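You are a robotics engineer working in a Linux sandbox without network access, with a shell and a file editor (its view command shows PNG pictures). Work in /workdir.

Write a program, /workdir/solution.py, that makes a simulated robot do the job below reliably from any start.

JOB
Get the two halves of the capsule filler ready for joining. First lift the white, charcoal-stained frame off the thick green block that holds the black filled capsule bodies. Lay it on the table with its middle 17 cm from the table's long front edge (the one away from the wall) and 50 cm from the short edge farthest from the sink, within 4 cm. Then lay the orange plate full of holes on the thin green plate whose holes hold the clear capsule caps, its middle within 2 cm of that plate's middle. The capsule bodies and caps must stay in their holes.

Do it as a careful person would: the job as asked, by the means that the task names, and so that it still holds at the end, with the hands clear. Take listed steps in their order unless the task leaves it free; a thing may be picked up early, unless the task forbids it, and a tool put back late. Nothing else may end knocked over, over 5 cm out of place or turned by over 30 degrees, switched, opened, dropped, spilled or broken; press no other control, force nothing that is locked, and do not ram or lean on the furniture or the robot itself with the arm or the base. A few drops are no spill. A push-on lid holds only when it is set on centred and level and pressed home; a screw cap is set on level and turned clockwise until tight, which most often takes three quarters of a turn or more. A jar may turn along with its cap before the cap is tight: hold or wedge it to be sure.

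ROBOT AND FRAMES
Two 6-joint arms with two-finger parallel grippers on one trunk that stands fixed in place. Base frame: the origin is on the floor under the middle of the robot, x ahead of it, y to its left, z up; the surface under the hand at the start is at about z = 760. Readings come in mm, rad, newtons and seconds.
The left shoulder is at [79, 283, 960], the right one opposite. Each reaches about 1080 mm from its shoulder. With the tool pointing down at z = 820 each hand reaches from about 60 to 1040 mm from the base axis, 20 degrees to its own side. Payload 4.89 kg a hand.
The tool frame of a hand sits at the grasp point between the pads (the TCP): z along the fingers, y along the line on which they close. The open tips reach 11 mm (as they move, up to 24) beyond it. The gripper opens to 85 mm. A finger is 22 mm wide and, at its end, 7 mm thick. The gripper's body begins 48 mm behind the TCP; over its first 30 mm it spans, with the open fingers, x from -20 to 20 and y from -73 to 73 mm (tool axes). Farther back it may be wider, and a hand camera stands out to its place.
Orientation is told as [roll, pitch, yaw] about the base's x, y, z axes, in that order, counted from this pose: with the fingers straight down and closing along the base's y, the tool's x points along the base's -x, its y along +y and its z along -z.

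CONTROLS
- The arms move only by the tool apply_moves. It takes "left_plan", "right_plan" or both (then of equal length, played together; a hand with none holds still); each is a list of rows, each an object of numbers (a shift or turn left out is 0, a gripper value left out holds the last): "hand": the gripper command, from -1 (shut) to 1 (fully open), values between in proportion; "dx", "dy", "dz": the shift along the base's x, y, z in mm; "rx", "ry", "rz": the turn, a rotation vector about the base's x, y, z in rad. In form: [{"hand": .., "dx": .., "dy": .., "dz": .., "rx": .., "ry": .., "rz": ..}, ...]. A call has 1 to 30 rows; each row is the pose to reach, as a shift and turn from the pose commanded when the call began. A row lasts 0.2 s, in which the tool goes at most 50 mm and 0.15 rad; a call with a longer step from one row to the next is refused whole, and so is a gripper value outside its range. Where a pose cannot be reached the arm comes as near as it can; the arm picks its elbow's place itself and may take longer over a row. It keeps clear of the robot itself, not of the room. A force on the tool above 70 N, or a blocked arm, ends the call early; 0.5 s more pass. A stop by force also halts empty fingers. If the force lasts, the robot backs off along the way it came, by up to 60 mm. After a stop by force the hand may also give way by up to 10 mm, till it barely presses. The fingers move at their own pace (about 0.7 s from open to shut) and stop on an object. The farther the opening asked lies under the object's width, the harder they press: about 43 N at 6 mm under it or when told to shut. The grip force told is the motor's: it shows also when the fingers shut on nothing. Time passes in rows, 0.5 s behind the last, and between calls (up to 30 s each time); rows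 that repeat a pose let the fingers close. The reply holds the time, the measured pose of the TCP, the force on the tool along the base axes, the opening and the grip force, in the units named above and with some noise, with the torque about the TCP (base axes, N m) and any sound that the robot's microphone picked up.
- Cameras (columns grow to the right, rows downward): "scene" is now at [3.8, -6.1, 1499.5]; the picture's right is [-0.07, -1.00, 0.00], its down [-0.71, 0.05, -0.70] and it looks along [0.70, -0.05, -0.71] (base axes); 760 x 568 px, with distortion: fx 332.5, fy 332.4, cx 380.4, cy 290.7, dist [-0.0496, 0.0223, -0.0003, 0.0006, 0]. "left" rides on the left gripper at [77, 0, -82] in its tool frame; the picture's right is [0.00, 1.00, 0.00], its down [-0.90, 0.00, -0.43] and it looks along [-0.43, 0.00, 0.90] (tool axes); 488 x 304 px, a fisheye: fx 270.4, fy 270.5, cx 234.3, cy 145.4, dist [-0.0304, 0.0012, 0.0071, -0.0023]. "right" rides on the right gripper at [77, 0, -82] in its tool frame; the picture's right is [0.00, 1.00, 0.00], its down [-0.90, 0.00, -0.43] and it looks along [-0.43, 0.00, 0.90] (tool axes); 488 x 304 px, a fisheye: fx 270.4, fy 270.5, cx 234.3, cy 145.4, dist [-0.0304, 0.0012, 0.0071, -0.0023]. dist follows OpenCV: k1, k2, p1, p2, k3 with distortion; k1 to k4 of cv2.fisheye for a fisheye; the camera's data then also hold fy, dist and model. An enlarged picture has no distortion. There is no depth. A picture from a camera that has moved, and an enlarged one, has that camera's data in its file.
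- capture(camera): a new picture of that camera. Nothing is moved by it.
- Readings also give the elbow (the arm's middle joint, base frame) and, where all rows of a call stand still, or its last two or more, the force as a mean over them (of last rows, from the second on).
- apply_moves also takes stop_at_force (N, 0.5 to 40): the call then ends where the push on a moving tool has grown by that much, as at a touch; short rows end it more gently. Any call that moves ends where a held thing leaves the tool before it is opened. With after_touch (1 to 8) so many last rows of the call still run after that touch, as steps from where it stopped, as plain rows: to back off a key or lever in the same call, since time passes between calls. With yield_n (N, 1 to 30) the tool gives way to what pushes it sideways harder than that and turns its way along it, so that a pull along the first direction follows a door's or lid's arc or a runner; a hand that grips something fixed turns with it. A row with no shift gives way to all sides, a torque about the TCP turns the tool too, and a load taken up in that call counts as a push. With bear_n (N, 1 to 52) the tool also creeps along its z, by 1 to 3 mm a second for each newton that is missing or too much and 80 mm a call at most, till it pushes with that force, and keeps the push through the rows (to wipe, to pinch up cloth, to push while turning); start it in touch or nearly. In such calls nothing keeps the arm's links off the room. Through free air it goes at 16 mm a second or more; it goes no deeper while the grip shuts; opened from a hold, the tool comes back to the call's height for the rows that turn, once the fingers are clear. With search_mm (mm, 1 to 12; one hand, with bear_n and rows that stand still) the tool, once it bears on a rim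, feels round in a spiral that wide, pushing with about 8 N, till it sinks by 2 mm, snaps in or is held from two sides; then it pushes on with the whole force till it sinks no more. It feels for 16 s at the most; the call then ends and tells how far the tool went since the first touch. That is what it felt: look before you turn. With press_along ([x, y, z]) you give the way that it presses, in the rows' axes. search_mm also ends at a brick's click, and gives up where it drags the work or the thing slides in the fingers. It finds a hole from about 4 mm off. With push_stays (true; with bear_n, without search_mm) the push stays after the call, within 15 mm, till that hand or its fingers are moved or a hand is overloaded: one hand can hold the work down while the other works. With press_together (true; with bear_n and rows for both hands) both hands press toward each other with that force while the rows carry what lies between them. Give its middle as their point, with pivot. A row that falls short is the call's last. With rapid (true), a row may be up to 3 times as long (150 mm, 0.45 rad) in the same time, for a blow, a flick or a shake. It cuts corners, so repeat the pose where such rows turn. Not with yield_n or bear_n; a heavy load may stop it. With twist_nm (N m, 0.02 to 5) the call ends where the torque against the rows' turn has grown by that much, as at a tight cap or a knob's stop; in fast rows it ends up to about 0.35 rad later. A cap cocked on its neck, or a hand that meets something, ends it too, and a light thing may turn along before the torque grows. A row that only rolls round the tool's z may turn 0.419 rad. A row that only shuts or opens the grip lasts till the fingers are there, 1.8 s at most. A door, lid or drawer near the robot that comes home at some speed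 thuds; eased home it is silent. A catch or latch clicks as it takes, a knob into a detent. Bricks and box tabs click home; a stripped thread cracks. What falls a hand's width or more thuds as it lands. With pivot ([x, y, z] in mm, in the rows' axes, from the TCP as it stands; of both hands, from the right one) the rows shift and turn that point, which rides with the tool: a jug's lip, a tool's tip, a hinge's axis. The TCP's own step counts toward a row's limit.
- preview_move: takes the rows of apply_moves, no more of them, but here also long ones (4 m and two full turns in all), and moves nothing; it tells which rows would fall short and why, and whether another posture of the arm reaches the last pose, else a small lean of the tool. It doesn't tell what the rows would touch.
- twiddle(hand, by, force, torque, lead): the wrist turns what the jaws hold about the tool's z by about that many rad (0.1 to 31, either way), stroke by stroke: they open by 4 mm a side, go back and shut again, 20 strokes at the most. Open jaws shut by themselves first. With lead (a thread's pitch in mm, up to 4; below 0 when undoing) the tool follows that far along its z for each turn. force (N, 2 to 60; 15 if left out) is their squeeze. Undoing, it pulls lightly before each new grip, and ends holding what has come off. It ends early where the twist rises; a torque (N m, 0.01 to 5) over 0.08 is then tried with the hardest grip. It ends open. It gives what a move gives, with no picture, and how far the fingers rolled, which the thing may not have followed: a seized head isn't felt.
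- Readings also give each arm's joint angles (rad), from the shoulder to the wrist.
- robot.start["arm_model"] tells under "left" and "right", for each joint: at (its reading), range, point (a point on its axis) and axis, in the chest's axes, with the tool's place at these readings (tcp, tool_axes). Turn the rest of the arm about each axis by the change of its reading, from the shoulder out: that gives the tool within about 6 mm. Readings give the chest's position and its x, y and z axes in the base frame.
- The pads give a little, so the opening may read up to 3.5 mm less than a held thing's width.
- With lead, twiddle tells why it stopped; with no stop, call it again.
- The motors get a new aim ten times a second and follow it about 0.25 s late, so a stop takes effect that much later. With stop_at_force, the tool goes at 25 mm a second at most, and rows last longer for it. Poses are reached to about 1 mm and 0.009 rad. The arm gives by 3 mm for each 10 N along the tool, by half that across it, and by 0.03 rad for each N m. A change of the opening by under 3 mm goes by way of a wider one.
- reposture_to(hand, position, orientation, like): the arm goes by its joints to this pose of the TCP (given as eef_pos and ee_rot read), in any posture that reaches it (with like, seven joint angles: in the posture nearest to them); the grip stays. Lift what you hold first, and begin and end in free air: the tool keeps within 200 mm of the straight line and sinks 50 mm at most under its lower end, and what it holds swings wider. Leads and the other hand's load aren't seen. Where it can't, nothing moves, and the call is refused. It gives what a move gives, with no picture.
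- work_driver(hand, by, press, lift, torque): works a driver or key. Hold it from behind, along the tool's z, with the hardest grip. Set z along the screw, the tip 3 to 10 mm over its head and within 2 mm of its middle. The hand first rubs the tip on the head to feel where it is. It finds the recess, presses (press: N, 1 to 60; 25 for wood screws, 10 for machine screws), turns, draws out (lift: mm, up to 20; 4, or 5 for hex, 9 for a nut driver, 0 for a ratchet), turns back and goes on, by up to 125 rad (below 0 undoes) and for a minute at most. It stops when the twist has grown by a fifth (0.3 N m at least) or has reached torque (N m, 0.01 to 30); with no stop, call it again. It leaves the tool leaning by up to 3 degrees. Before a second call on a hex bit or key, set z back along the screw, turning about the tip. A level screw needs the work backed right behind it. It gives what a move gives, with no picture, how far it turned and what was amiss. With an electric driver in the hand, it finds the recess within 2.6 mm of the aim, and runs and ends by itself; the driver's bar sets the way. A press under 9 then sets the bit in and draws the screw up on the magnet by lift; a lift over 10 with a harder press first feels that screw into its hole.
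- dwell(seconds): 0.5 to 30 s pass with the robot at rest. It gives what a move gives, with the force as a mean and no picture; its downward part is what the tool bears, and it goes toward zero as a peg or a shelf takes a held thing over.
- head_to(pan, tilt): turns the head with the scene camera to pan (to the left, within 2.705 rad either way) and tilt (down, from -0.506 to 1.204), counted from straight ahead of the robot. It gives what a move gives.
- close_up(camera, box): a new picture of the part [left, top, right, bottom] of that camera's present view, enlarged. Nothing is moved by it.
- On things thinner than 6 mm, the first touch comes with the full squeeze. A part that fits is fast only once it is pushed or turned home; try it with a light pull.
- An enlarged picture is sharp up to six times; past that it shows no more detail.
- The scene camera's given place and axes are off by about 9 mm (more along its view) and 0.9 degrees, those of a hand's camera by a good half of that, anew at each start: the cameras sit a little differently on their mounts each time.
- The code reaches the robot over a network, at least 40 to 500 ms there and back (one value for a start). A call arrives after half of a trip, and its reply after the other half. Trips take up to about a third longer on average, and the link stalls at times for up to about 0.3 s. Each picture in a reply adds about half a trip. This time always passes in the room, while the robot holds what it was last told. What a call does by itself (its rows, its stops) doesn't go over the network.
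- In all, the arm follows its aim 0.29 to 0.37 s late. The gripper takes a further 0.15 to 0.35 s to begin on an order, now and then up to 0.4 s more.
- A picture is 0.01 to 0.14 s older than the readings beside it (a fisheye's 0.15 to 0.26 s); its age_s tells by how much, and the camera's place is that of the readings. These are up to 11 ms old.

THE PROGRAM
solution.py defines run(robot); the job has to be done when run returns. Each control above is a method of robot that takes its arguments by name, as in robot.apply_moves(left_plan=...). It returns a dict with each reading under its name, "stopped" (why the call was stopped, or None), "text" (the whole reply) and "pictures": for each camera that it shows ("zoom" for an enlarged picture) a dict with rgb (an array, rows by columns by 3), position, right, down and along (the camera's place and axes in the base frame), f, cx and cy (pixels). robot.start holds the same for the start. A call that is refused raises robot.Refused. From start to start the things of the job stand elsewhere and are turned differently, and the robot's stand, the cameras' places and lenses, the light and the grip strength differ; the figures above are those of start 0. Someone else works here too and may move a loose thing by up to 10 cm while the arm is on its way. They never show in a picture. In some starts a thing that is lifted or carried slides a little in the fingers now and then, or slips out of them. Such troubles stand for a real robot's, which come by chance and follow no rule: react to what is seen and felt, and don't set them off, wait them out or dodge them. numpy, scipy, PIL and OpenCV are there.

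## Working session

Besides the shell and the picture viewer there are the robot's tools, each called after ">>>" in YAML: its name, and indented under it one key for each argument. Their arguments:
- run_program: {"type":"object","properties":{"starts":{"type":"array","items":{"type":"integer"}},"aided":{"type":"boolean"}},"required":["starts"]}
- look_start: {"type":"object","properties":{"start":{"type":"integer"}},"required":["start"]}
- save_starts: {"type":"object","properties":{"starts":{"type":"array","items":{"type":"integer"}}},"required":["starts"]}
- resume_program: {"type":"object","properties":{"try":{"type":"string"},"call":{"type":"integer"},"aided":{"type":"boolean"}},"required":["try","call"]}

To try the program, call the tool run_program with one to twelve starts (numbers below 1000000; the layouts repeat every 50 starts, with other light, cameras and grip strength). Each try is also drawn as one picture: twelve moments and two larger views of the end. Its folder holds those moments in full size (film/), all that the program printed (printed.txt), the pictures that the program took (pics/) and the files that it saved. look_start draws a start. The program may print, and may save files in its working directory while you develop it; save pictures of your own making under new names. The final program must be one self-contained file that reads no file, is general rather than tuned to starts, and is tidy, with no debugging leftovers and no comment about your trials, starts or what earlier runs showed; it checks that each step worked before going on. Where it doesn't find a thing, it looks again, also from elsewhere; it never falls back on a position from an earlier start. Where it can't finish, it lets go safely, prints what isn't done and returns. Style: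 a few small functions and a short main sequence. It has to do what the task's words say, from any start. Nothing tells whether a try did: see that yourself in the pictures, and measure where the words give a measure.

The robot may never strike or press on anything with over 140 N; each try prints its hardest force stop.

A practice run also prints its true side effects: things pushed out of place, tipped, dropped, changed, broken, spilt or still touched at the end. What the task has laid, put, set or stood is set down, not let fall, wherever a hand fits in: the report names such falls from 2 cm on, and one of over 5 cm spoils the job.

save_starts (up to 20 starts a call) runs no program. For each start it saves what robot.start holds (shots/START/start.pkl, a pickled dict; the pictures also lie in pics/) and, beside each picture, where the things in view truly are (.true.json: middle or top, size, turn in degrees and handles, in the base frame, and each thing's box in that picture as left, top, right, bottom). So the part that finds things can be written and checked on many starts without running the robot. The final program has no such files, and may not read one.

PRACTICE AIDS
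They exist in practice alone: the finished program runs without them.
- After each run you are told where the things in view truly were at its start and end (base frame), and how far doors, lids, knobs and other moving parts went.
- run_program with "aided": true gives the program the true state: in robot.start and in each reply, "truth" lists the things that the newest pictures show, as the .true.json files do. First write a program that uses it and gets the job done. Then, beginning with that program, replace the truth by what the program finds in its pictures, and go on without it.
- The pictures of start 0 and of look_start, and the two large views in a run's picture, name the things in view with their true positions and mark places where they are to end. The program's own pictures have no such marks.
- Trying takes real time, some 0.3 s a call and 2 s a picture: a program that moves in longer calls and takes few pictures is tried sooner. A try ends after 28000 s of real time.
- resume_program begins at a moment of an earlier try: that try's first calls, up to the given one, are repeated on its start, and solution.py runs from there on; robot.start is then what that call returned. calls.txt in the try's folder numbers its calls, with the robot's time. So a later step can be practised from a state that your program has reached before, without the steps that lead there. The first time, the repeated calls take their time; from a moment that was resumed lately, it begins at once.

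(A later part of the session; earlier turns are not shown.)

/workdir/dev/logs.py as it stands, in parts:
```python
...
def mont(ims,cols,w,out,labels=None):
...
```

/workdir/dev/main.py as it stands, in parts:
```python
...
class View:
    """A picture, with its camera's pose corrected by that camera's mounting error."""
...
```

```bash
cd /workdir; sed -n 290,530p dev/main.py; wc -l dev/main.py
```

```text
    image, allowed = np.log(view.rgb + 25), 1
    if part is GREEN:
        masks = colours(blur(view.rgb, 1))
        image, allowed = np.dstack([masks[GREEN]] * 2), blur(masks[ORANGE], 3)[..., None] < 0.02
    gy, gx = np.gradient(blur(image, 1), axis=(0, 1))
    field = np.dstack([(gx * gx - gy * gy).sum(2), 2 * (gx * gy).sum(2)])
    return allowed * field / ((gx * gx + gy * gy).sum(2, keepdims=True) + 0.002)


def edge_scores(part, poses, view, field, samples):
    """For each pose, how well the part's visible edges fall on edges of the picture."""
    sides = pose(turn=np.outer(range(4), (0, 0, QUARTER)))
    marks = [((x, x * y, z), (0, 1, 0), (facing, 0, 0))
             for x, z, facing in part.edges for y in np.linspace(-0.85, 0.85, samples)]
    points, ways, facings = (carried(sides, column).reshape(-1, 3) for column in zip(*marks))
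    visible = np.sum((carried(inv(poses), [place(view.told)]) - points) * facings, axis=2) >= 0
    pixels = view.pixels(carried(poses, points))
    u, v = np.moveaxis(view.pixels(carried(poses, points + ways)) - pixels, -1, 0)
    straight, diagonal = np.moveaxis(sample(field, pixels), -1, 0)
    agreement = ((v * v - u * u) * straight - 2 * u * v * diagonal) / (u * u + v * v + 1e-9)
    return np.sum(agreement * visible, axis=1) / visible.sum(1)


def fit_edges(views, part, poses):
    """A part's pose, refined from the best of a stack of poses, and how well its edges fit."""
    chance = np.random.default_rng(0)
    freedom = np.array((1, 1, 0, 0, 0, 0.01) if part is GREEN else (1, 1, 1, 0.01, 0.01, 0.01))
    edges = [edge_field(view, part) for view in views]
    for width, kept, samples in ((3.0, 24, 6), (1.5, 8, 12), (0.6, 3, 16)):
        fields = [blur(e, width / view.mm_per_pixel(poses[0])) for view, e in zip(views, edges)]

        def rate(stack):
            return np.mean([edge_scores(part, stack, *pair, samples)
                            for pair in zip(views, fields)], axis=0)

        scores = np.concatenate([rate(poses[i:i + 5000]) for i in range(0, len(poses), 5000)])
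        poses = poses[np.argsort(-scores)[:kept]]
        for _ in range(8):
            steps = chance.normal(size=(100, 6)) * freedom * np.linspace(0, width, 100)[:, None]
            tries = poses[:, None] @ pose(steps[:, :3], steps[:, 3:])
            scores = rate(tries.reshape(-1, 4, 4)).reshape(len(poses), -1)
            poses = tries[np.arange(len(poses)), scores.argmax(1)]
    return poses[scores.max(1).argmax()], scores.max()


def poses_around(T, reach, rises=(0,)):
    """A grid of shifted and turned poses of a square part."""
    shifts, turns = np.arange(-reach, reach + 1, 6), np.radians(np.arange(-45, 45, 5))
    grid = np.array(list(product(shifts, shifts, rises, [0], [0], turns)))
    return T @ pose(grid[:, :3], grid[:, 3:])


def find_table_edge(view, start, heading):
    """The first long straight edge beyond a point on the table: (outward normal, offset)."""
    best, edge = 0, None
    for angle in heading + np.radians(np.arange(-10, 10.1, 0.5)):
        plane = level(start, angle) @ pose((450, 0, 0))
        image, grid = view.flattened(plane, 350, 2)
        steps = np.gradient(blur(np.log(image[25:-25] + 10), 1), axis=1)
        low, high = np.percentile(steps, (35, 65), axis=0)
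        strength = np.maximum(low, -high).max(1)
        found = np.flatnonzero((strength == maximum_filter(strength, 9)) & (strength > 0.02))
        if len(found) and strength[found[0]] > best:
            best = strength[found[0]]
            edge = plane[:2, 0], plane[:2, 0] @ plane[:2, 3] + grid[0, found[0], 0]
    return edge


# Planning

def tip_reach(opening):
    """How far the fingertips stand beyond the TCP."""
    return np.sqrt(57.5 ** 2 - (opening / 2 - 5.5) ** 2) - 33


def fingertips(opening):
    return mirrored((11, opening / 2 + 7, tip_reach(opening)))


def arm_shape(hand, tools):
    """For tool poses: the arm's stretch, and the middles of its wrist joints and forearm."""
    shoulder = np.array((60, 420 * SIDE[hand], 960))
    third = place(tools) - 242 * tools[..., :3, 2]
    x, y, _ = np.moveaxis(third - shoulder, -1, 0)
    heading = np.arctan2(y, x) + SIDE[hand] * np.arcsin(134 / np.maximum(np.hypot(x, y), 134))
    across = np.stack([-np.sin(heading), np.cos(heading), 0 * heading], axis=-1)
    link = np.cross(tools[..., :3, 2], across)
    second = third - 100 * link / norm(link, axis=-1, keepdims=True)
    first = second + SIDE[hand] * 134 * across
    joints = third, second, (first + second) / 2, first, 0.85 * first + 0.15 * shoulder
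    return norm(first - shoulder, axis=-1), np.stack(joints, axis=-2)


def usable(hand, tools, things, opening=OPENING):
    """For tool poses: whether the arm reaches them and keeps off the table and the things."""
    stretch, joints = arm_shape(hand, tools)
    y, z = opening / 2, tip_reach(opening)
    links = mirrored((11, y + 10, z - 22), (11, y + 14, z - 35), (14, y + 31, z - 48),
                     (20, 68, -70), (38, 38, -80))
    camera = list(product((62, 95), (-18, 18), (-72, -100)))
    fine = stretch < MAX_STRETCH
    for points, margin, room in ((carried(tools, fingertips(opening)), 5, -1),
                                 (carried(tools, np.vstack([links, camera])), 8, 7),
                                 (joints, 60, 65)):
        fine &= np.all(points[..., 2] - floor_under(points, things, margin) > room, axis=-1)
    return fine


def gaze(hand, T, roll=0.0):
    """Tool pose from which the hand's camera looks at a part and leaves the head its view."""
    for pitch, distance, swing in product((0.25, 0.5, 0.75), (290, 380), (0.95, 0.7)):
        R = pose(turn=(0, 0, -SIDE[hand] * swing)) @ pose(turn=(0, -pitch, 0)) @ DOWN
        sight = R[:3, :3] @ (-0.43, 0, 0.9)
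        tool = pose(place(T) - distance * sight, SIDE[hand] * roll * sight) @ R @ pose((-77, 0, 82))
        if usable(hand, tool, {}):
            return tool
    raise Setback("a part lies too far away to look at")


def side_grip(hand, lean, pitch, gap, rise):
    """Tool pose, in the orange plate's axes, with its outer fingertip at the plate's side.

    The hand leans outward, so that its inner finger clears the plate, and pitches toward the
    robot for reach. Its lowest corner is rise above the plate's underside.
    """
    side = SIDE[hand]
    R = pose(turn=(0, -pitch, 0)) @ pose(turn=(-side * lean, 0, 0)) @ DOWN
    x, y, _ = R[:3, :3] @ (12 * np.sin(pitch), side * OPENING / 2, tip_reach(OPENING))
    lowest = carried(R, fingertips(OPENING))[:, 2].min()
    return pose((-x, side * (ORANGE.half + gap) - y, rise - lowest)) @ R


class Carry:
    """A two-handed carry of the orange plate, with the tilts of the hands that suit it best."""

    def __init__(self, start, end, things):
        self.start, self.end = start, end
        self.rise = GREEN.height - CAP_FACE + 0.8 if lies_flat(start, CAP_FACE - 2.5) else 1.8
        self.height = max(CARRY_HEIGHT, height(start) + 10)
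        self.cost = 12 * abs(yaw(end) - yaw(start)) + 6 * abs(yaw(start)) + 6 * abs(yaw(end))
        self.tilts = {}
        for hand in SIDE:
            if self.cost < np.inf:
                self.cost += self.choose_tilts(hand, things)

    def plate(self, share):
        return between(levelled(self.start, self.height), levelled(self.end, self.height), share)

    def grip(self, hand, share, gap, tilts=None):
        first, last, pitch = self.tilts[hand] if tilts is None else tilts
        return side_grip(hand, first + share * (last - first), pitch, gap, self.rise)

    def tools(self, plate, share, gap):
        return {hand: plate @ self.grip(hand, share, gap) for hand in SIDE}

    def choose_tilts(self, hand, things):
        """Picks the hand's lean at both ends and its pitch; returns how awkward they are."""
        stages = [(raised(self.start, HOVER), 0, GAP), (self.start, 0, GAP),
                  (raised(self.end, 5), 1, GAP), (raised(self.end, HOVER), 1, GAP)]
        stages += [(self.plate(share), share, -SQUEEZE) for share in np.linspace(0, 1, 5)]
        if any(in_the_way(things, ORANGE, T, 5) > CARRY_HEIGHT for T, _, _ in stages[5:]):
            return np.inf
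        leans, best = np.radians((15, 22, 30, 38, 45)), np.inf
        for first, last, pitch in product(leans[:3], leans, np.radians((0, 10, 20, 30))):
            cost = 60 * pitch + 20 * (abs(first - 0.38) + abs(last - 0.38) + abs(last - first))
            if cost >= best:
                continue
            tools = np.array([T @ self.grip(hand, share, gap, (first, last, pitch))
                              for T, share, gap in stages])
            cost += max(0, arm_shape(hand, tools)[0].max() - 785)
            if cost < best and usable(hand, tools, things).all():
                best, self.tilts[hand] = cost, (first, last, pitch)
        return best


def plan_carry(start, end, things):
    """The easiest carry from one pose to another, or None."""
    starts, ends = ([U for U in quarter_turns(T) if -1.1 < yaw(U) < 1.45] for T in (start, end))
    carries = [Carry(a, b, without(things, ORANGE)) for a, b in product(starts, ends)]
    return min((c for c in carries if c.cost < np.inf), key=lambda c: c.cost, default=None)


def nearer_places(T, front_edge):
    """Poses on the table toward the robot from a plate's pose, the closest first."""
    normal, offset = front_edge
    for distance, angle in product((15, 28, 50, 80, 120, 160, 200, 240),
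                                   np.radians((180, 155, 205, 130, 230, 100, 260))):
        U = pose((distance * np.cos(angle), distance * np.sin(angle), 0)) @ levelled(T)
        if offset - normal @ U[:2, 3] > 110:
            yield U


def plan_slide(part, start, end, things):
    """(hand, tool pose) to draw a plate along by a fingertip on its leading rim, or None."""
    others = {other: T for other, T in without(things, part).items() if apart(T, start) > 30}
    if any(in_the_way(others, part, between(start, end, share), 5) for share in (0.35, 0.7, 1)):
        return None
    shift = (place(end) - place(start)) * (1, 1, 0)
    way = shift @ start[:3, :3]
    rim = carried(start, [71 * way / abs(way).max() + (0, 0, min(part.height, CAP_FACE))])[0]
    hands = sorted(SIDE, key=lambda hand: -SIDE[hand] * rim[1])
    for pitch, hand, U in product((0, 0.25, 0.5), hands, quarter_turns(start)[:3]):
        R = pose(turn=(0, 0, yaw(U))) @ pose(turn=(0, -pitch, 0)) @ DOWN
        tool = pose(rim) @ R @ pose((-11 * np.sign(pitch), 0, -tip_reach(0)))
        off_caps = abs(carried(inv(start) @ tool, fingertips(0))[:, :2]).max(1).min() > 63.5
        tools = np.array([raised(pose(s) @ tool, z) for s in (0 * shift, shift) for z in (0, HOVER)])
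        if (off_caps or part is ORANGE) and usable(hand, tools, others, 0).all():
            return hand, tool
    return None


def plan_pinch(frame, things):
    """The frame's pose, turned so that its left rail is one that can be pinched, and the grip."""
    for pitch, T in product((0, 0.3), quarter_turns(frame)[:3]):
        R = pose(turn=(0, -pitch, 0)) @ DOWN
        lowest = carried(R, fingertips(RAIL))[:, 2].min()
        for y in (FRAME.half - RAIL / 2, RAIL / 2 - FRAME.half):
            grip = pose((0, y, 9 - lowest)) @ R
            tools = np.array([T @ grip, raised(T @ grip, HOVER)])
            if usable("left", tools, without(without(things, FRAME), BLOCK)).all():
                return T, grip
    raise Setback("no rail of the frame can be reached")


# The robot

class Rig:
    """The robot, the poses its hands aim at, and what it has seen so far."""

    def __init__(self, robot):
        self.robot, self.reading = robot, robot.start
        self.aim = {hand: self.tool(hand) for hand in SIDE}
        self.mounts = {camera: np.eye(4) for camera in ("scene", *SIDE)}
        self.overview = self.front_edge = self.goal = None
        self.things = {}
        self.caps_drawn = np.zeros(3)

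    def tool(self, hand):
        turn = Rotation.from_euler("xyz", self.reading[hand + "_ee_rot"]).as_rotvec()
        return pose(self.reading[hand + "_eef_pos"], turn) @ DOWN

894 dev/main.py
```

```bash
cd /workdir; sed -n 530,580p dev/main.py
```

```text
    def outward(self, hand):
        way = (place(self.aim["left"]) - place(self.aim["right"])) * (1, 1, 0)
        return SIDE[hand] * way / norm(way)

    def squeezes(self):
        return all(self.outward(hand) @ self.reading[hand + "_force"] > 3.5 for hand in SIDE)

    def pinches(self):
        return 8 < self.reading["left_gripper_width"] < 28 and self.reading["left_finger_force"] > 8

    def move(self, *waypoints, step=45, opening=None, **options):
        """Goes through {hand: pose} waypoints, so many mm a row; tells whether it got there."""
        rows = [{hand: self.aim[hand] for hand in waypoints[0]}]
        for goal in waypoints:
            last = rows[-1]
            steps = [difference(last[hand], goal[hand]) for hand in goal]
            count = int(max(max(norm(s[:3]), 330 * norm(s[3:])) for s in steps) / step) + 1
            rows += [{hand: between(last[hand], goal[hand], (i + 1) / count) for hand in goal}
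                     for i in range(count)]
        rows = rows[1:] + rows[-1:] * 2
        return all(self.play(rows[i:i + 30], opening, options) for i in range(0, len(rows), 30))

    def play(self, rows, opening, options):
        keys = "dx", "dy", "dz", "rx", "ry", "rz"
        fingers = {} if opening is None else {"hand": opening / 42.5 - 1}
        plans = {hand + "_plan": [dict(zip(keys, difference(self.aim[hand], row[hand]).tolist()),
                                       **fingers) for row in rows] for hand in rows[0]}
        self.reading = self.robot.apply_moves(**plans, **options)
        arrived = not self.reading["stopped"] and "short by" not in self.reading["text"]
        self.aim.update(rows[-1] if arrived else {hand: self.tool(hand) for hand in rows[0]})
        return arrived

    def shift(self, hands, by, **options):
        return self.move({hand: pose(by) @ self.aim[hand] for hand in hands}, **options)

    def descend(self, tools, opening=None):
        """Brings free hands down gently, making up for the error that their readings show."""
        for above, step in ((HOVER / 2, 20), (12, 5), (0, 3)):
            goal = {hand: raised(T, above) for hand, T in tools.items()}
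            require(self.move(goal, step=step, opening=opening, stop_at_force=5),
                    "a hand met something on its way down")
            for hand in tools:
                error = place(self.tool(hand)) - place(self.aim[hand])
                self.aim[hand] = pose(error * (0.5, 0.5, 0.8)) @ self.aim[hand]

    def let_go(self):
        """Sets down whatever the hands hold, frees it and lifts the hands clear."""
        low = [hand for hand in SIDE if height(self.aim[hand]) < 105]
        holding = ["left"] if self.pinches() else list(SIDE) if self.squeezes() else []
        if holding and sum(self.reading[hand + "_force"][2] for hand in holding) < 2:
```

```bash
cd /workdir; cat dev/main.py dev/dbg.py > solution.py; nproc; free -g
```

```text
2
               total        used        free      shared  buff/cache   available
Mem:               3           0           3           0           0           3
Swap:              0           0           0
```

>>> run_program:
  starts: [1,4]
  aided: true

```text
start 1: the program ran to its end; ended at 161 s after 113 calls; force stops 0; side effects: none; picture: runs/009_start1/film.png
truly, at the start (base frame, mm): powder guard frame middle [860.0, 250.0, 802.0], turned -90.0 degrees; work table top [880.0, -50.0, 760.0], turned -90.0 degrees; middle plate middle [831.0, 13.0, 764.0], turned 94.0 degrees; capping plate face top [671.0, -347.0, 772.0], turned -122.0 degrees; sprung hole plate middle [860.0, 250.0, 793.0], slid to -0.0 (shut 0.0, open 14.0); body plate middle [860.0, 250.0, 784.0], turned -90.0 degrees; capping plate middle [671.0, -347.0, 766.0], turned -122.0 degrees; pin tamper middle [965.0, 495.0, 779.0], turned -114.0 degrees
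truly, at the end (base frame, mm): powder guard frame middle [598.0, 249.0, 770.0], turned -90.0 degrees; work table top [880.0, -50.0, 760.0], turned -90.0 degrees; middle plate middle [670.0, -348.0, 776.0], turned 149.0 degrees; capping plate face top [671.0, -348.0, 772.0], turned -121.0 degrees; capsule cap middle [590.0, -367.0, 770.0], turned 126.0 degrees; capsule cap middle [624.0, -311.0, 770.0], turned -82.0 degrees; capping plate middle [671.0, -348.0, 766.0], turned -121.0 degrees
truly, parts that move: sprung hole plate slides from 0 (shut) to 14 (open) mm: -0 at the start, -0 to -0 on the way, -0 at the end; kitchen scale tare button slides from 0 (shut) to 2 (open) mm: -0 at the start, -0 to -0 on the way, -0 at the end; pill box's Monday lid turns from 0 (shut) to 125 (open) degrees: -0 at the start, -0 to -0 on the way, -0 at the end; pill box's Tuesday lid turns from 0 (shut) to 125 (open) degrees: -0 at the start, -0 to -0 on the way, -0 at the end; pill box's Wednesday lid turns from 0 (shut) to 125 (open) degrees: -0 at the start, -0 to -0 on the way, -0 at the end; pill box's Thursday lid turns from 0 (shut) to 125 (open) degrees: -0 at the start, -0 to -0 on the way, -0 at the end; pill box's Friday lid turns from 0 (shut) to 125 (open) degrees: -0 at the start, -0 to -0 on the way, -0 at the end; pill box's Saturday lid turns from 0 (shut) to 125 (open) degrees: -0 at the start, -0 to -0 on the way, -0 at the end
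stack_plates: a hand met something on its way down
Done: the frame lies in its place and the orange plate on the cap plate.

start 4: the program ran to its end; ended at 261 s after 254 calls; force stops 0; side effects: none; picture: runs/009_start4/film.png
truly, at the start (base frame, mm): powder guard frame middle [860.0, 300.0, 802.0], turned -90.0 degrees; work table top [880.0, 0.0, 760.0], turned -90.0 degrees; middle plate middle [659.0, 72.0, 764.0], turned 67.0 degrees; capping plate face top [733.0, -219.0, 772.0], turned 48.0 degrees; capping plate middle [733.0, -219.0, 766.0], turned 48.0 degrees; sprung hole plate middle [860.0, 300.0, 793.0], slid to -0.0 (shut 0.0, open 14.0); body plate middle [860.0, 300.0, 784.0], turned -90.0 degrees; kitchen scale middle [890.0, -520.0, 769.0], turned -94.0 degrees; kitchen scale tare button middle [800.0, -569.0, 779.0], slid to -0.0 (shut 0.0, open 2.0); pin tamper middle [965.0, 545.0, 779.0], turned -114.0 degrees; dusting brush middle [850.0, 715.0, 765.0], turned -10.0 degrees
truly, at the end (base frame, mm): powder guard frame middle [600.0, 295.0, 770.0], turned -90.0 degrees; work table top [880.0, 0.0, 760.0], turned -90.0 degrees; middle plate middle [733.0, -219.0, 776.0], turned 48.0 degrees; capping plate face top [733.0, -219.0, 772.0], turned 48.0 degrees; pill box's Monday lid middle [772.0, -704.0, 784.0], turned to -0.0 degrees (shut 0.0, open 125.0)
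truly, parts that move: sprung hole plate slides from 0 (shut) to 14 (open) mm: -0 at the start, -0 to -0 on the way, -0 at the end; kitchen scale tare button slides from 0 (shut) to 2 (open) mm: -0 at the start, -0 to -0 on the way, -0 at the end; pill box's Monday lid turns from 0 (shut) to 125 (open) degrees: -0 at the start, -0 to -0 on the way, -0 at the end; pill box's Tuesday lid turns from 0 (shut) to 125 (open) degrees: -0 at the start, -0 to -0 on the way, -0 at the end; pill box's Wednesday lid turns from 0 (shut) to 125 (open) degrees: -0 at the start, -0 to -0 on the way, -0 at the end; pill box's Thursday lid turns from 0 (shut) to 125 (open) degrees: -0 at the start, -0 to -0 on the way, -0 at the end
stack_plates: the cap plate is not to be seen
stack_plates: the cap plate is not to be seen
stack_plates: the cap plate is not to be seen
stack_plates: the cap plate is not to be seen
stack_plates: the cap plate is not to be seen
stack_plates: the cap plate is not to be seen
Not done: the frame is laid, but the orange plate is not on the cap plate.
```

```bash
cd /workdir; cut -c1-220 runs/009_start1/dbg.txt
```

```text
  #2 4.5 park l[401.2, 598.6, 1000.3] F[-0.9, -0.9, 0.4] w39.9 r[398.0, -600.4, 999.1] F[-0.3, 0.1, -0.5] w39.9
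0 holes orange plate [104] (854.0,24.0,h0.0,y0.0,t0.0) -> (836.8,21.1,h17.5,y4.2,t0.9)  true [831.0, 13.0, 764.0] 4.0 0
  #5 9.5 calibrate l[795.9, 107.8, 916.8] F[0.8, 0.7, -0.2] w39.9 r[796.6, -65.6, 921.8] F[0.1, 1.1, 0.5] w39.9
  #11 14.4 calibrate l[765.8, 88.3, 918.2] F[-0.5, -0.1, 0.2] w39.9 r[766.9, -44.2, 918.3] F[0.0, -0.4, 0.2] w39.9
mounts 0.091 [[104, 104, 104], [103, 99, 104]]
  #17 20.8 park l[400.3, 602.1, 999.0] F[-0.2, -0.7, -0.1] w39.9 r[400.8, -599.6, 999.5] F[0.0, 0.3, -0.1] w39.9
2 holes cap plate [104] (670.0,-344.0,h0.0,y0.0,t0.0) -> (671.3,-347.7,h-1.9,y-31.4,t0.2)  true [671.0, -347.0, 772.0] 58.0 
  #20 24.4 calibrate r[621.0, -421.5, 918.5] F[-0.6, 0.4, -0.6] w39.9
mounts 0.095 [[104, 104, 104], [103, 99, 104], [104, 100]]
  #24 28.7 park l[400.2, 602.2, 999.1] F[-0.5, 0.5, -0.3] w39.9 r[398.3, -600.7, 1002.6] F[0.0, -0.9, 0.1] w39.9
4 holes block [104] (646.0,-336.0,h0.0,y0.0,t0.0) -> (669.7,-348.0,h-22.6,y-31.4,t0.0)  true [860.0, 250.0, 793.0] 0 
5 holes block [17] (934.0,484.0,h0.0,y0.0,t0.0) -> None  true [860.0, 250.0, 793.0] 0 
6 holes block [86] (870.0,256.0,h0.0,y0.0,t0.0) -> (857.4,250.0,h1.6,y0.0,t0.5)  true [860.0, 250.0, 793.0] 0 
7 holes block [104] (646.0,-336.0,h0.0,y0.0,t0.0) -> (669.7,-348.2,h-22.6,y-31.4,t0.0)  true [860.0, 250.0, 793.0] 0 
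8 holes block [18] (934.0,484.0,h0.0,y0.0,t0.0) -> None  true [860.0, 250.0, 793.0] 0 
9 holes block [85] (870.0,256.0,h0.0,y0.0,t0.0) -> (858.1,250.2,h1.1,y0.0,t0.5)  true [860.0, 250.0, 793.0] 0 
10 holes orange plate [104] (830.0,12.0,h0.0,y0.0,t0.0) -> (828.9,12.5,h1.3,y4.2,t0.1)  true [831.0, 13.0, 764.0] 4.0 0
11 holes cap plate [104] (670.0,-348.0,h0.0,y0.0,t0.0) -> (670.1,-348.2,h-0.1,y-31.3,t0.1)  true [671.0, -347.0, 772.0] 58.0 
  #36 37.8 find_frame l[808.7, 324.6, 924.9] F[-0.2, -0.8, 0.7] w85.1
12 edges frame 33750 -> (859.4,248.9,h30.5,y-0.0,t0.1) 0.58 1.9s  true [860.0, 250.0, 802.0] 0.0 0
  #39 43.4 pinch_frame l[859.5, 320.7, 853.2] F[-0.1, 0.2, -0.1] w40.5
13 edges frame 27 -> (859.6,250.1,h31.1,y0.0,t0.2) 0.49 1.0s  true [860.0, 250.0, 802.0] 0.0 0
  #42 46.4 descend l[859.7, 321.4, 854.1] F[-0.3, -0.5, -0.9] w40.5
  #43 48.4 descend l[860.8, 322.1, 837.3] F[-0.4, 0.7, 0.5] w40.5
  #44 50.6 descend l[859.7, 321.3, 825.3] F[-0.9, 0.2, 0.4] w40.5
  #45 52.7 pinch_frame l[858.8, 322.3, 824.4] F[0.7, 0.1, 0.3] w15.0
  #46 54.9 pinch_frame l[857.6, 322.4, 848.8] F[-0.3, 0.0, -0.4] w15.0
14 edges frame 27 -> (858.2,249.9,h55.7,y-0.5,t0.3) 0.46 1.0s  true [859.0, 250.0, 826.0] 0.0 0
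  #49 61.7 carry_frame l[597.4, 323.5, 811.3] F[0.5, -0.3, -0.3] w15.0
15 edges frame 27 -> (599.1,249.8,h17.0,y-0.0,t1.0) 0.40 0.9s  true [599.0, 251.0, 789.0] 0.0 0
  #52 67.2 lay_frame l[596.8, 321.5, 793.1] F[-0.6, 0.1, 1.5] w15.0
     > stopped in row 16 (left hand): the force on the tool changed by as much as was asked; the commanded pose now lies on the row's line, as far along as the tool got
  #53 69.0 release l[596.7, 321.5, 793.1] F[0.3, 0.0, 0.8] w40.2
  #54 71.0 lay_frame l[594.1, 320.3, 853.0] F[0.1, 0.1, 0.9] w40.2
  #55 73.9 find_frame l[546.3, 324.6, 920.0] F[-0.4, 0.1, 0.6] w85.1
16 edges frame 33750 -> (597.0,248.7,h-1.8,y-0.1,t0.6) 0.57 1.8s  true [598.0, 249.0, 770.0] 0.0 0
  #58 79.2 park l[400.2, 599.5, 997.9] F[1.0, 0.0, 0.0] w40.2 r[398.3, -600.4, 1002.9] F[-0.6, -0.7, 0.6] w39.9
17 holes block [99] (842.0,248.0,h0.0,y0.0,t0.0) -> (860.1,251.1,h-0.3,y0.0,t0.4)  true [860.0, 250.0, 793.0] 0 
18 holes orange plate [104] (826.0,12.0,h0.0,y0.0,t0.0) -> (828.9,12.5,h1.3,y4.2,t0.1)  true [831.0, 13.0, 764.0] 4.0 0
19 holes cap plate [104] (670.0,-348.0,h0.0,y0.0,t0.0) -> (670.1,-348.2,h-0.1,y-31.3,t0.1)  true [671.0, -347.0, 772.0] 58.0 
plan (828.9,12.5,h0.0,y4.2,t0.0) (670.1,-348.2,h12.0,y58.7,t0.0) {'left': array([22., 22.,  0.]), 'right': array([22., 22.,  0.])} 18 0.0s
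  #64 85.6 squeeze_orange l[825.5, 85.0, 854.6] F[0.2, 0.2, 0.3] w40.2 r[835.7, -63.3, 854.9] F[0.7, 0.8, 0.3] w39.9
20 holes orange plate [103, 103, 104] (828.9,12.5,h0.0,y4.2,t0.0) -> (830.6,12.1,h-0.1,y4.1,t0.1)  true [831.0, 13.0, 764.0] 4.0 0
  #68 89.4 descend l[825.3, 86.0, 824.4] F[-0.8, 0.2, -0.4] w40.2 r[835.8, -62.8, 825.3] F[0.7, -0.2, 0.1] w39.9
  #69 91.4 descend l[826.6, 86.0, 803.9] F[-0.6, 0.3, -0.3] w40.2 r[834.2, -62.3, 805.3] F[1.4, 0.5, -0.2] w39.9
  #70 93.0 descend l[824.6, 86.2, 799.2] F[0.3, 0.0, -0.5] w40.2 r[835.3, -61.8, 799.5] F[-0.5, -0.1, 0.8] w39.9
     > stopped in row 5 (left hand): the force on the tool changed by as much as was asked; the commanded pose now lies on the row's line, as far along as the tool got
SETBACK a hand met something on its way down
  #71 95.1 let_go l[824.2, 86.0, 857.3] F[1.3, -0.1, -0.2] w40.2 r[834.8, -60.7, 859.2] F[0.1, -0.3, 0.3] w39.9
  #72 99.5 park l[402.2, 601.0, 996.6] F[0.0, 0.5, -0.1] w40.2 r[398.2, -600.7, 998.8] F[-0.4, -0.6, 0.7] w39.9
21 holes block [99] (842.0,248.0,h0.0,y0.0,t0.0) -> (860.0,251.0,h-0.3,y0.1,t0.5)  true [860.0, 250.0, 793.0] 0 
22 holes orange plate [104] (746.0,68.0,h0.0,y0.0,t0.0) -> (747.2,65.6,h1.4,y1.2,t0.1)  true [750.0, 66.0, 764.0] 1.0 0
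23 holes cap plate [104] (670.0,-348.0,h0.0,y0.0,t0.0) -> (670.0,-348.1,h-0.0,y-31.3,t0.1)  true [671.0, -347.0, 772.0] 58.0 
plan (747.2,65.6,h0.0,y1.2,t0.0) (670.0,-348.1,h12.0,y58.7,t0.0) {'left': array([22., 22.,  0.]), 'right': array([22., 22.,  0.])} 19 0.0s
  #78 106.0 squeeze_orange l[744.6, 138.8, 852.6] F[-0.6, -0.5, 0.2] w40.2 r[751.8, -9.4, 857.3] F[-0.8, 0.0, 0.2] w39.9
24 holes orange plate [103, 104, 104] (747.2,65.6,h0.0,y1.2,t0.0) -> (749.3,65.2,h-0.3,y1.2,t0.2)  true [750.0, 66.0, 764.0] 1.0 0
  #82 109.7 descend l[748.1, 137.0, 823.1] F[-0.2, -0.8, 0.4] w40.2 r[753.0, -8.5, 826.0] F[-0.2, -0.1, 0.6] w39.9
  #83 111.9 descend l[749.1, 140.0, 804.8] F[-0.8, -0.4, 0.0] w40.2 r[748.4, -9.4, 803.4] F[0.0, -1.1, 0.4] w39.9
  #84 114.0 descend l[747.9, 139.9, 792.4] F[0.9, 0.1, 0.6] w40.2 r[749.8, -10.4, 792.3] F[-0.1, -0.3, -0.5] w39.9
25 holes orange plate [97, 94, 89] (749.3,65.2,h0.0,y1.2,t0.0) -> (749.4,65.3,h-0.2,y1.2,t0.2)  true [750.0, 66.0, 764.0] 1.0 0
  #88 117.9 squeeze_orange l[748.9, 129.1, 792.2] F[-1.7, 13.5, -0.4] w42.8 r[752.4, 2.2, 792.3] F[1.4, -15.6, -0.4] w41.9
  #89 120.5 squeeze_orange l[748.2, 128.9, 817.8] F[-0.2, 12.6, -0.7] w42.5 r[751.6, 1.4, 817.5] F[0.3, -13.5, -1.1] w41.9
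  #90 123.3 carry_orange l[728.5, 68.2, 818.7] F[-1.6, 13.0, -0.9] w42.5 r[750.1, -57.2, 818.9] F[2.3, -13.5, -1.1] w41.9
  #91 126.2 carry_orange l[708.5, 8.3, 817.5] F[-5.9, 13.3, -0.9] w42.5 r[746.9, -113.0, 818.6] F[4.7, -13.9, -0.3] w41.9
  #92 129.0 carry_orange l[689.5, -55.9, 818.0] F[-7.2, 12.8, -0.5] w42.5 r[744.1, -170.3, 819.2] F[6.6, -13.0, -1.3] w41.9
  #93 131.8 carry_orange l[668.9, -118.7, 816.4] F[-8.5, 11.7, -0.7] w42.5 r[740.5, -223.7, 820.2] F[7.8, -11.8, -0.9] w41.9
  #94 134.6 carry_orange l[650.4, -183.9, 816.2] F[-10.6, 12.3, -1.0] w42.9 r[736.7, -276.4, 820.2] F[9.8, -13.0, 0.0] w42.4
  #95 137.5 carry_orange l[631.8, -248.4, 816.3] F[-10.6, 9.0, -2.1] w42.9 r[730.6, -328.5, 821.7] F[11.6, -9.4, -0.1] w42.3
  #96 140.3 carry_orange l[615.0, -315.7, 816.0] F[-11.3, 7.2, -1.6] w42.5 r[724.0, -381.3, 820.3] F[11.5, -7.9, -0.5] w42.3
26 holes orange plate [89, 89, 30] (670.0,-348.1,h26.0,y58.7,t0.0) -> (669.4,-349.1,h26.0,y58.5,t1.8)  true [670.0, -348.0, 790.0] 58.0 2
  #100 143.6 steer_orange l[616.5, -315.6, 814.2] F[-13.4, 8.2, -0.5] w42.9 r[725.3, -381.1, 814.9] F[12.6, -7.9, 0.0] w42.3
27 holes orange plate [92, 91, 25] (670.0,-348.1,h22.0,y58.7,t0.0) -> (670.3,-348.1,h22.3,y58.6,t0.3)  true [671.0, -347.0, 787.0] 58.0 0
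  #104 146.2 steer_orange l[616.2, -317.0, 812.3] F[-13.5, 8.1, -1.0] w42.9 r[725.2, -381.2, 812.1] F[12.9, -7.3, -0.3] w42.3
  #105 149.2 steer_orange l[615.2, -316.2, 804.1] F[-2.5, 2.4, 0.7] w40.7 r[726.1, -382.5, 804.4] F[2.9, -1.3, -0.1] w40.5
     > stopped in row 11 (right hand): the force on the tool changed by as much as was asked; the commanded pose now lies on the row's line, as far along as the tool got
  #106 151.4 release l[602.7, -309.1, 804.4] F[0.2, 0.3, 0.7] w40.6 r[736.7, -388.7, 804.7] F[-0.6, 0.9, 0.0] w39.8
  #107 153.5 carry_orange l[604.2, -310.4, 864.2] F[-0.6, 0.6, 0.5] w40.6 r[737.4, -387.4, 865.9] F[-0.4, 1.0, -0.1] w39.8
  #108 158.9 park l[402.8, 600.1, 1001.9] F[-0.8, -0.9, 0.0] w40.6 r[401.2, -599.2, 999.6] F[-0.2, 0.3, 0.6] w39.8
28 holes orange plate [104] (678.0,-352.0,h0.0,y0.0,t0.0) -> (668.7,-348.7,h12.8,y-31.2,t0.1)  true [670.0, -348.0, 776.0] 59.0 0
29 holes cap plate [98] (878.0,248.0,h0.0,y0.0,t0.0) -> (860.1,250.5,h22.6,y0.0,t0.4)  true [671.0, -348.0, 772.0] 59.0 
30 holes cap plate [14] (966.0,500.0,h0.0,y0.0,t0.0) -> None  true [671.0, -348.0, 772.0] 59.0 
31 edges cap plate 17298 -> (677.7,-350.3,h0.0,y-31.1,t0.0) 0.20 0.3s  true [671.0, -348.0, 772.0] 59.0 
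```

View /workdir/runs/009_start1/film.png

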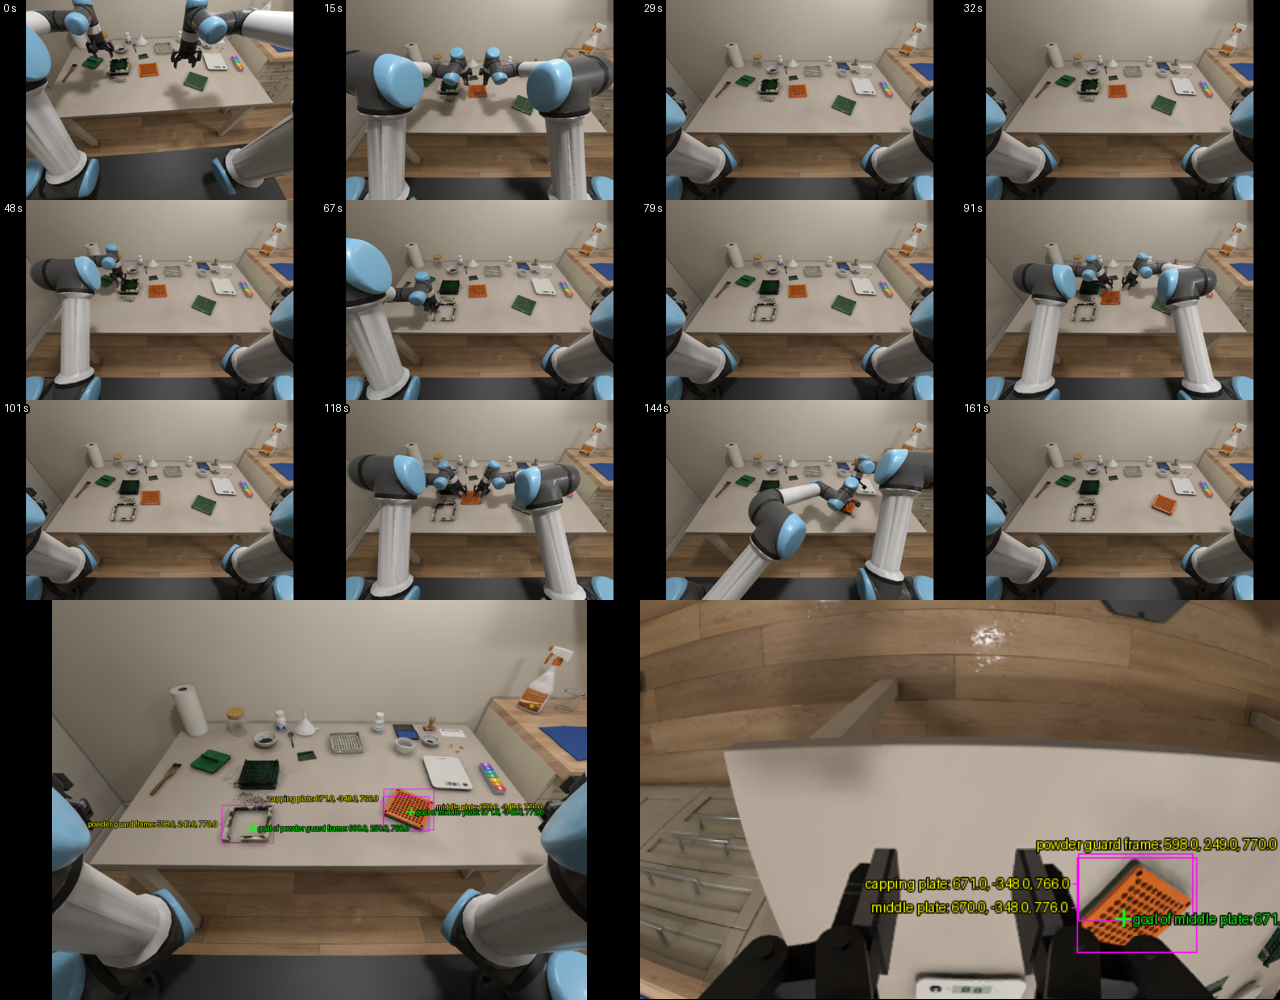

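```bash
cd /workdir; grep -v '^  #' runs/009_start4/dbg.txt | cut -c1-200 | head -60; cat dev/logs.py
```

```text
0 holes orange plate [104] (642.0,60.0,h0.0,y0.0,t0.0) -> (659.2,60.6,h-16.4,y-22.7,t0.3)  true [659.0, 72.0, 764.0] 67.0 0
mounts 0.099 [[104, 99, 104], [100, 104, 104]]
2 holes cap plate [104] (730.0,-216.0,h0.0,y0.0,t0.0) -> (734.9,-218.8,h-1.7,y-41.7,t0.0)  true [733.0, -219.0, 772.0] 48.0 
mounts 0.116 [[104, 99, 104], [100, 104, 104], [104, 102]]
4 holes block [104] (710.0,-208.0,h0.0,y0.0,t0.0) -> (733.0,-219.2,h-22.3,y-41.7,t0.2)  true [860.0, 300.0, 793.0] 0 
5 holes block [11] (934.0,532.0,h0.0,y0.0,t0.0) -> None  true [860.0, 300.0, 793.0] 0 
6 holes block [82] (874.0,308.0,h0.0,y0.0,t0.0) -> (874.4,300.5,h-0.9,y-0.3,t0.3)  true [860.0, 300.0, 793.0] 0 
7 holes block [104] (710.0,-208.0,h0.0,y0.0,t0.0) -> (733.0,-219.2,h-22.3,y-41.7,t0.2)  true [860.0, 300.0, 793.0] 0 
8 holes block [11] (934.0,532.0,h0.0,y0.0,t0.0) -> None  true [860.0, 300.0, 793.0] 0 
9 holes block [80] (874.0,308.0,h0.0,y0.0,t0.0) -> (875.8,300.7,h-2.1,y-0.6,t0.5)  true [860.0, 300.0, 793.0] 0 
10 holes orange plate [104] (658.0,72.0,h0.0,y0.0,t0.0) -> (658.9,72.1,h0.8,y-22.6,t0.1)  true [659.0, 72.0, 764.0] 67.0 0
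11 holes cap plate [104] (730.0,-216.0,h0.0,y0.0,t0.0) -> (733.5,-219.0,h0.4,y-41.7,t0.2)  true [733.0, -219.0, 772.0] 48.0 
12 edges frame 33750 -> (860.1,300.4,h31.1,y-0.2,t0.3) 0.57 1.8s  true [860.0, 300.0, 802.0] 0.0 0
13 edges frame 27 -> (860.0,300.2,h31.3,y-0.5,t0.2) 0.47 1.0s  true [860.0, 300.0, 802.0] 0.0 0
14 edges frame 27 -> (860.0,299.4,h55.9,y0.0,t0.3) 0.41 1.1s  true [860.0, 299.0, 826.0] 0.0 0
15 edges frame 27 -> (600.3,296.8,h17.8,y-0.4,t0.4) 0.37 0.9s  true [600.0, 297.0, 788.0] 0.0 0
     > stopped in row 13 (left hand): the force on the tool changed by as much as was asked; the commanded pose now lies on the row's line, as far along as the tool got
16 edges frame 33750 -> (601.4,295.9,h-1.0,y-0.2,t0.5) 0.58 1.9s  true [600.0, 295.0, 770.0] 0.0 0
17 holes block [99] (842.0,296.0,h0.0,y0.0,t0.0) -> (863.9,301.8,h-2.5,y-0.1,t0.3)  true [860.0, 300.0, 793.0] 0 
18 holes orange plate [104] (658.0,72.0,h0.0,y0.0,t0.0) -> (658.9,72.1,h0.9,y-22.6,t0.1)  true [659.0, 72.0, 764.0] 67.0 0
19 holes cap plate [104] (730.0,-216.0,h0.0,y0.0,t0.0) -> (733.4,-219.0,h0.4,y-41.7,t0.2)  true [733.0, -219.0, 772.0] 48.0 
plan (658.9,72.1,h0.0,y67.4,t0.0) (733.4,-219.0,h12.0,y48.3,t0.0) {'left': array([22., 22.,  0.]), 'right': array([22., 22.,  0.])} 16 0.0s
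20 holes orange plate [102, 104, 68] (658.9,72.1,h0.0,y67.4,t0.0) -> (660.1,71.8,h-0.5,y67.4,t0.3)  true [659.0, 72.0, 764.0] 67.0 0
21 holes orange plate [91, 93, 57] (660.1,71.8,h0.0,y67.4,t0.0) -> (660.0,71.8,h-0.1,y67.4,t0.3)  true [659.0, 72.0, 764.0] 67.0 0
22 holes orange plate [88, 90, 46] (733.4,-219.0,h26.0,y48.3,t0.0) -> (735.1,-219.2,h26.0,y48.2,t1.8)  true [734.0, -219.0, 791.0] 48.0 2
23 holes orange plate [93, 92, 48] (733.4,-219.0,h22.0,y48.3,t0.0) -> (733.7,-219.4,h22.7,y48.1,t0.3)  true [733.0, -219.0, 787.0] 48.0 0
     > stopped in row 12 (right hand): the force on the tool changed by as much as was asked; the commanded pose now lies on the row's line, as far along as the tool got
24 holes orange plate [104] (742.0,-220.0,h0.0,y0.0,t0.0) -> (733.1,-218.6,h13.3,y-41.8,t0.2)  true [733.0, -219.0, 776.0] 48.0 0
25 holes cap plate [97] (878.0,300.0,h0.0,y0.0,t0.0) -> (862.9,300.9,h21.1,y-0.2,t0.1)  true [733.0, -219.0, 772.0] 48.0 
26 holes cap plate [17] (966.0,548.0,h0.0,y0.0,t0.0) -> None  true [733.0, -219.0, 772.0] 48.0 
27 edges cap plate 17298 -> (738.6,-224.4,h0.0,y-41.7,t0.0) 0.09 0.3s  true [733.0, -219.0, 772.0] 48.0 
28 holes cap plate [0] (978.0,512.0,h0.0,y0.0,t0.0) -> None  true [733.0, -219.0, 772.0] 48.0 
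29 edges cap plate 17298 -> (606.0,-225.7,h0.0,y-86.8,t0.0) 0.00 0.3s  true [733.0, -219.0, 772.0] 48.0 
30 holes cap plate [0] (966.0,552.0,h0.0,y0.0,t0.0) -> None  true [733.0, -219.0, 772.0] 48.0 
31 holes cap plate [57] (854.0,316.0,h0.0,y0.0,t0.0) -> (837.2,302.6,h19.5,y0.3,t0.5)  true [733.0, -219.0, 772.0] 48.0 
32 edges cap plate 17298 -> (606.0,-225.7,h0.0,y-86.8,t0.0) 0.00 0.3s  true [733.0, -219.0, 772.0] 48.0 
33 holes cap plate [56] (894.0,268.0,h0.0,y0.0,t0.0) -> (862.4,277.4,h22.5,y-0.3,t0.4)  true [733.0, -219.0, 772.0] 48.0 
34 edges cap plate 17298 -> (606.0,-225.7,h0.0,y-86.8,t0.0) 0.00 0.3s  true [733.0, -219.0, 772.0] 48.0 
35 holes cap plate [96] (870.0,304.0,h0.0,y0.0,t0.0) -> (863.5,303.1,h20.8,y-0.3,t0.4)  true [733.0, -219.0, 772.0] 48.0 
36 holes cap plate [0] (966.0,548.0,h0.0,y0.0,t0.0) -> None  true [733.0, -219.0, 772.0] 48.0 
37 edges cap plate 17298 -> (606.0,-225.7,h0.0,y-86.8,t0.0) 0.00 0.3s  true [733.0, -219.0, 772.0] 48.0 
38 holes block [96] (842.0,296.0,h0.0,y0.0,t0.0) -> (863.3,301.6,h-2.0,y-0.1,t0.3)  true [860.0, 300.0, 793.0] 0 
39 holes orange plate [104] (742.0,-220.0,h0.0,y0.0,t0.0) -> (733.1,-218.6,h13.2,y-41.8,t0.2)  true [733.0, -219.0, 776.0] 48.0 0
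40 holes cap plate [98] (878.0,300.0,h0.0,y0.0,t0.0) -> (863.1,301.0,h20.9,y-0.2,t0.1)  true [733.0, -219.0, 772.0] 48.0 
41 holes cap plate [14] (966.0,548.0,h0.0,y0.0,t0.0) -> None  true [733.0, -219.0, 772.0] 48.0 
42 edges cap plate 17298 -> (721.7,-243.3,h0.0,y-41.8,t0.0) 0.08 0.3s  true [733.0, -219.0, 772.0] 48.0 
43 holes cap plate [0] (978.0,512.0,h0.0,y0.0,t0.0) -> None  true [733.0, -219.0, 772.0] 48.0 
44 holes cap plate [14] (834.0,244.0,h0.0,y0.0,t0.0) -> None  true [733.0, -219.0, 772.0] 48.0 
45 edges cap plate 17298 -> (606.0,-225.7,h0.0,y-86.8,t0.0) 0.00 0.3s  true [733.0, -219.0, 772.0] 48.0 
46 holes cap plate [0] (966.0,552.0,h0.0,y0.0,t0.0) -> None  true [733.0, -219.0, 772.0] 48.0 
47 holes cap plate [64] (850.0,312.0,h0.0,y0.0,t0.0) -> (862.6,315.1,h20.5,y0.4,t0.7)  true [733.0, -219.0, 772.0] 48.0 
48 edges cap plate 17298 -> (606.0,-225.7,h0.0,y-86.8,t0.0) 0.00 0.3s  true [733.0, -219.0, 772.0] 48.0 
49 holes cap plate [55] (894.0,268.0,h0.0,y0.0,t0.0) -> (861.2,275.0,h23.7,y-0.2,t0.3)  true [733.0, -219.0, 772.0] 48.0 
50 edges cap plate 17298 -> (606.0,-225.7,h0.0,y-86.8,t0.0) 0.00 0.3s  true [733.0, -219.0, 772.0] 48.0 
51 holes cap plate [92] (870.0,304.0,h0.0,y0.0,t0.0) -> (863.5,302.9,h20.8,y-0.3,t0.3)  true [733.0, -219.0, 772.0] 48.0 
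52 holes cap plate [0] (966.0,548.0,h0.0,y0.0,t0.0) -> None  true [733.0, -219.0, 772.0] 48.0 
53 edges cap plate 17298 -> (606.0,-225.7,h0.0,y-86.8,t0.0) 0.00 0.3s  true [733.0, -219.0, 772.0] 48.0 
54 holes block [96] (842.0,296.0,h0.0,y0.0,t0.0) -> (863.3,301.6,h-2.1,y-0.1,t0.3)  true [860.0, 300.0, 793.0] 0 
55 holes orange plate [104] (742.0,-220.0,h0.0,y0.0,t0.0) -> (733.1,-218.6,h13.2,y-41.8,t0.2)  true [733.0, -219.0, 776.0] 48.0 0
56 holes cap plate [98] (874.0,300.0,h0.0,y0.0,t0.0) -> (863.8,301.4,h20.3,y-0.1,t0.2)  true [733.0, -219.0, 772.0] 48.0 
import pickle,cv2,glob,numpy as np
def load(d):
    L=pickle.load(open(d+'/log.pkl','rb'))
    for e in L: e['pic']['rgb']=cv2.imdecode(e['pic']['rgb'],1)
    return L
def mont(ims,cols,w,out,labels=None):
    h=int(w*max(i.shape[0]/i.shape[1] for i in ims))
    M=np.zeros((h*((len(ims)+cols-1)//cols),w*cols,3),np.uint8)
    for k,i in enumerate(ims):
        if i.ndim==2: i=np.dstack([i]*3)
        i=cv2.resize(np.clip(i,0,255).astype(np.uint8),(w,int(w*i.shape[0]/i.shape[1])),interpolation=cv2.INTER_AREA)
        if labels: cv2.putText(i,str(labels[k]),(3,14),0,.5,(255,255,0))
        M[h*(k//cols):h*(k//cols)+i.shape[0],w*(k%cols):w*(k%cols+1)]=i
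    cv2.imwrite(out,M[...,::-1])
```

```bash
cd /workdir/dev; cat > lg.py <<'E'
import pickle,cv2,glob,numpy as np,sys
from logs import mont
import main
np.set_printoptions(precision=1,suppress=True,linewidth=200)
def unpack(p):
    cam,d,m=p; d=dict(d); d['rgb']=cv2.imdecode(d['rgb'],1); return main.View(cam,d,m)
def load(d):
    return pickle.load(open(f'../runs/{d}/log.pkl','rb'))
def views(e): return [unpack(p) for p in e['views']]
if __name__=='__main__':
    ims=[];lab=[]
    for a in sys.argv[3:]:
        d,ks=a.split(':'); L=load(d)
        for k in ks.split(','):
            for v in views(L[int(k)]): ims.append(v.rgb); lab.append(f'{d}:{k} {v.camera}')
    mont(ims,int(sys.argv[1]),int(sys.argv[2]),'a.png',lab)
E
python lg.py 2 700 009_start4:27,42 009_start1:31,28
```

```text
(no output)
```

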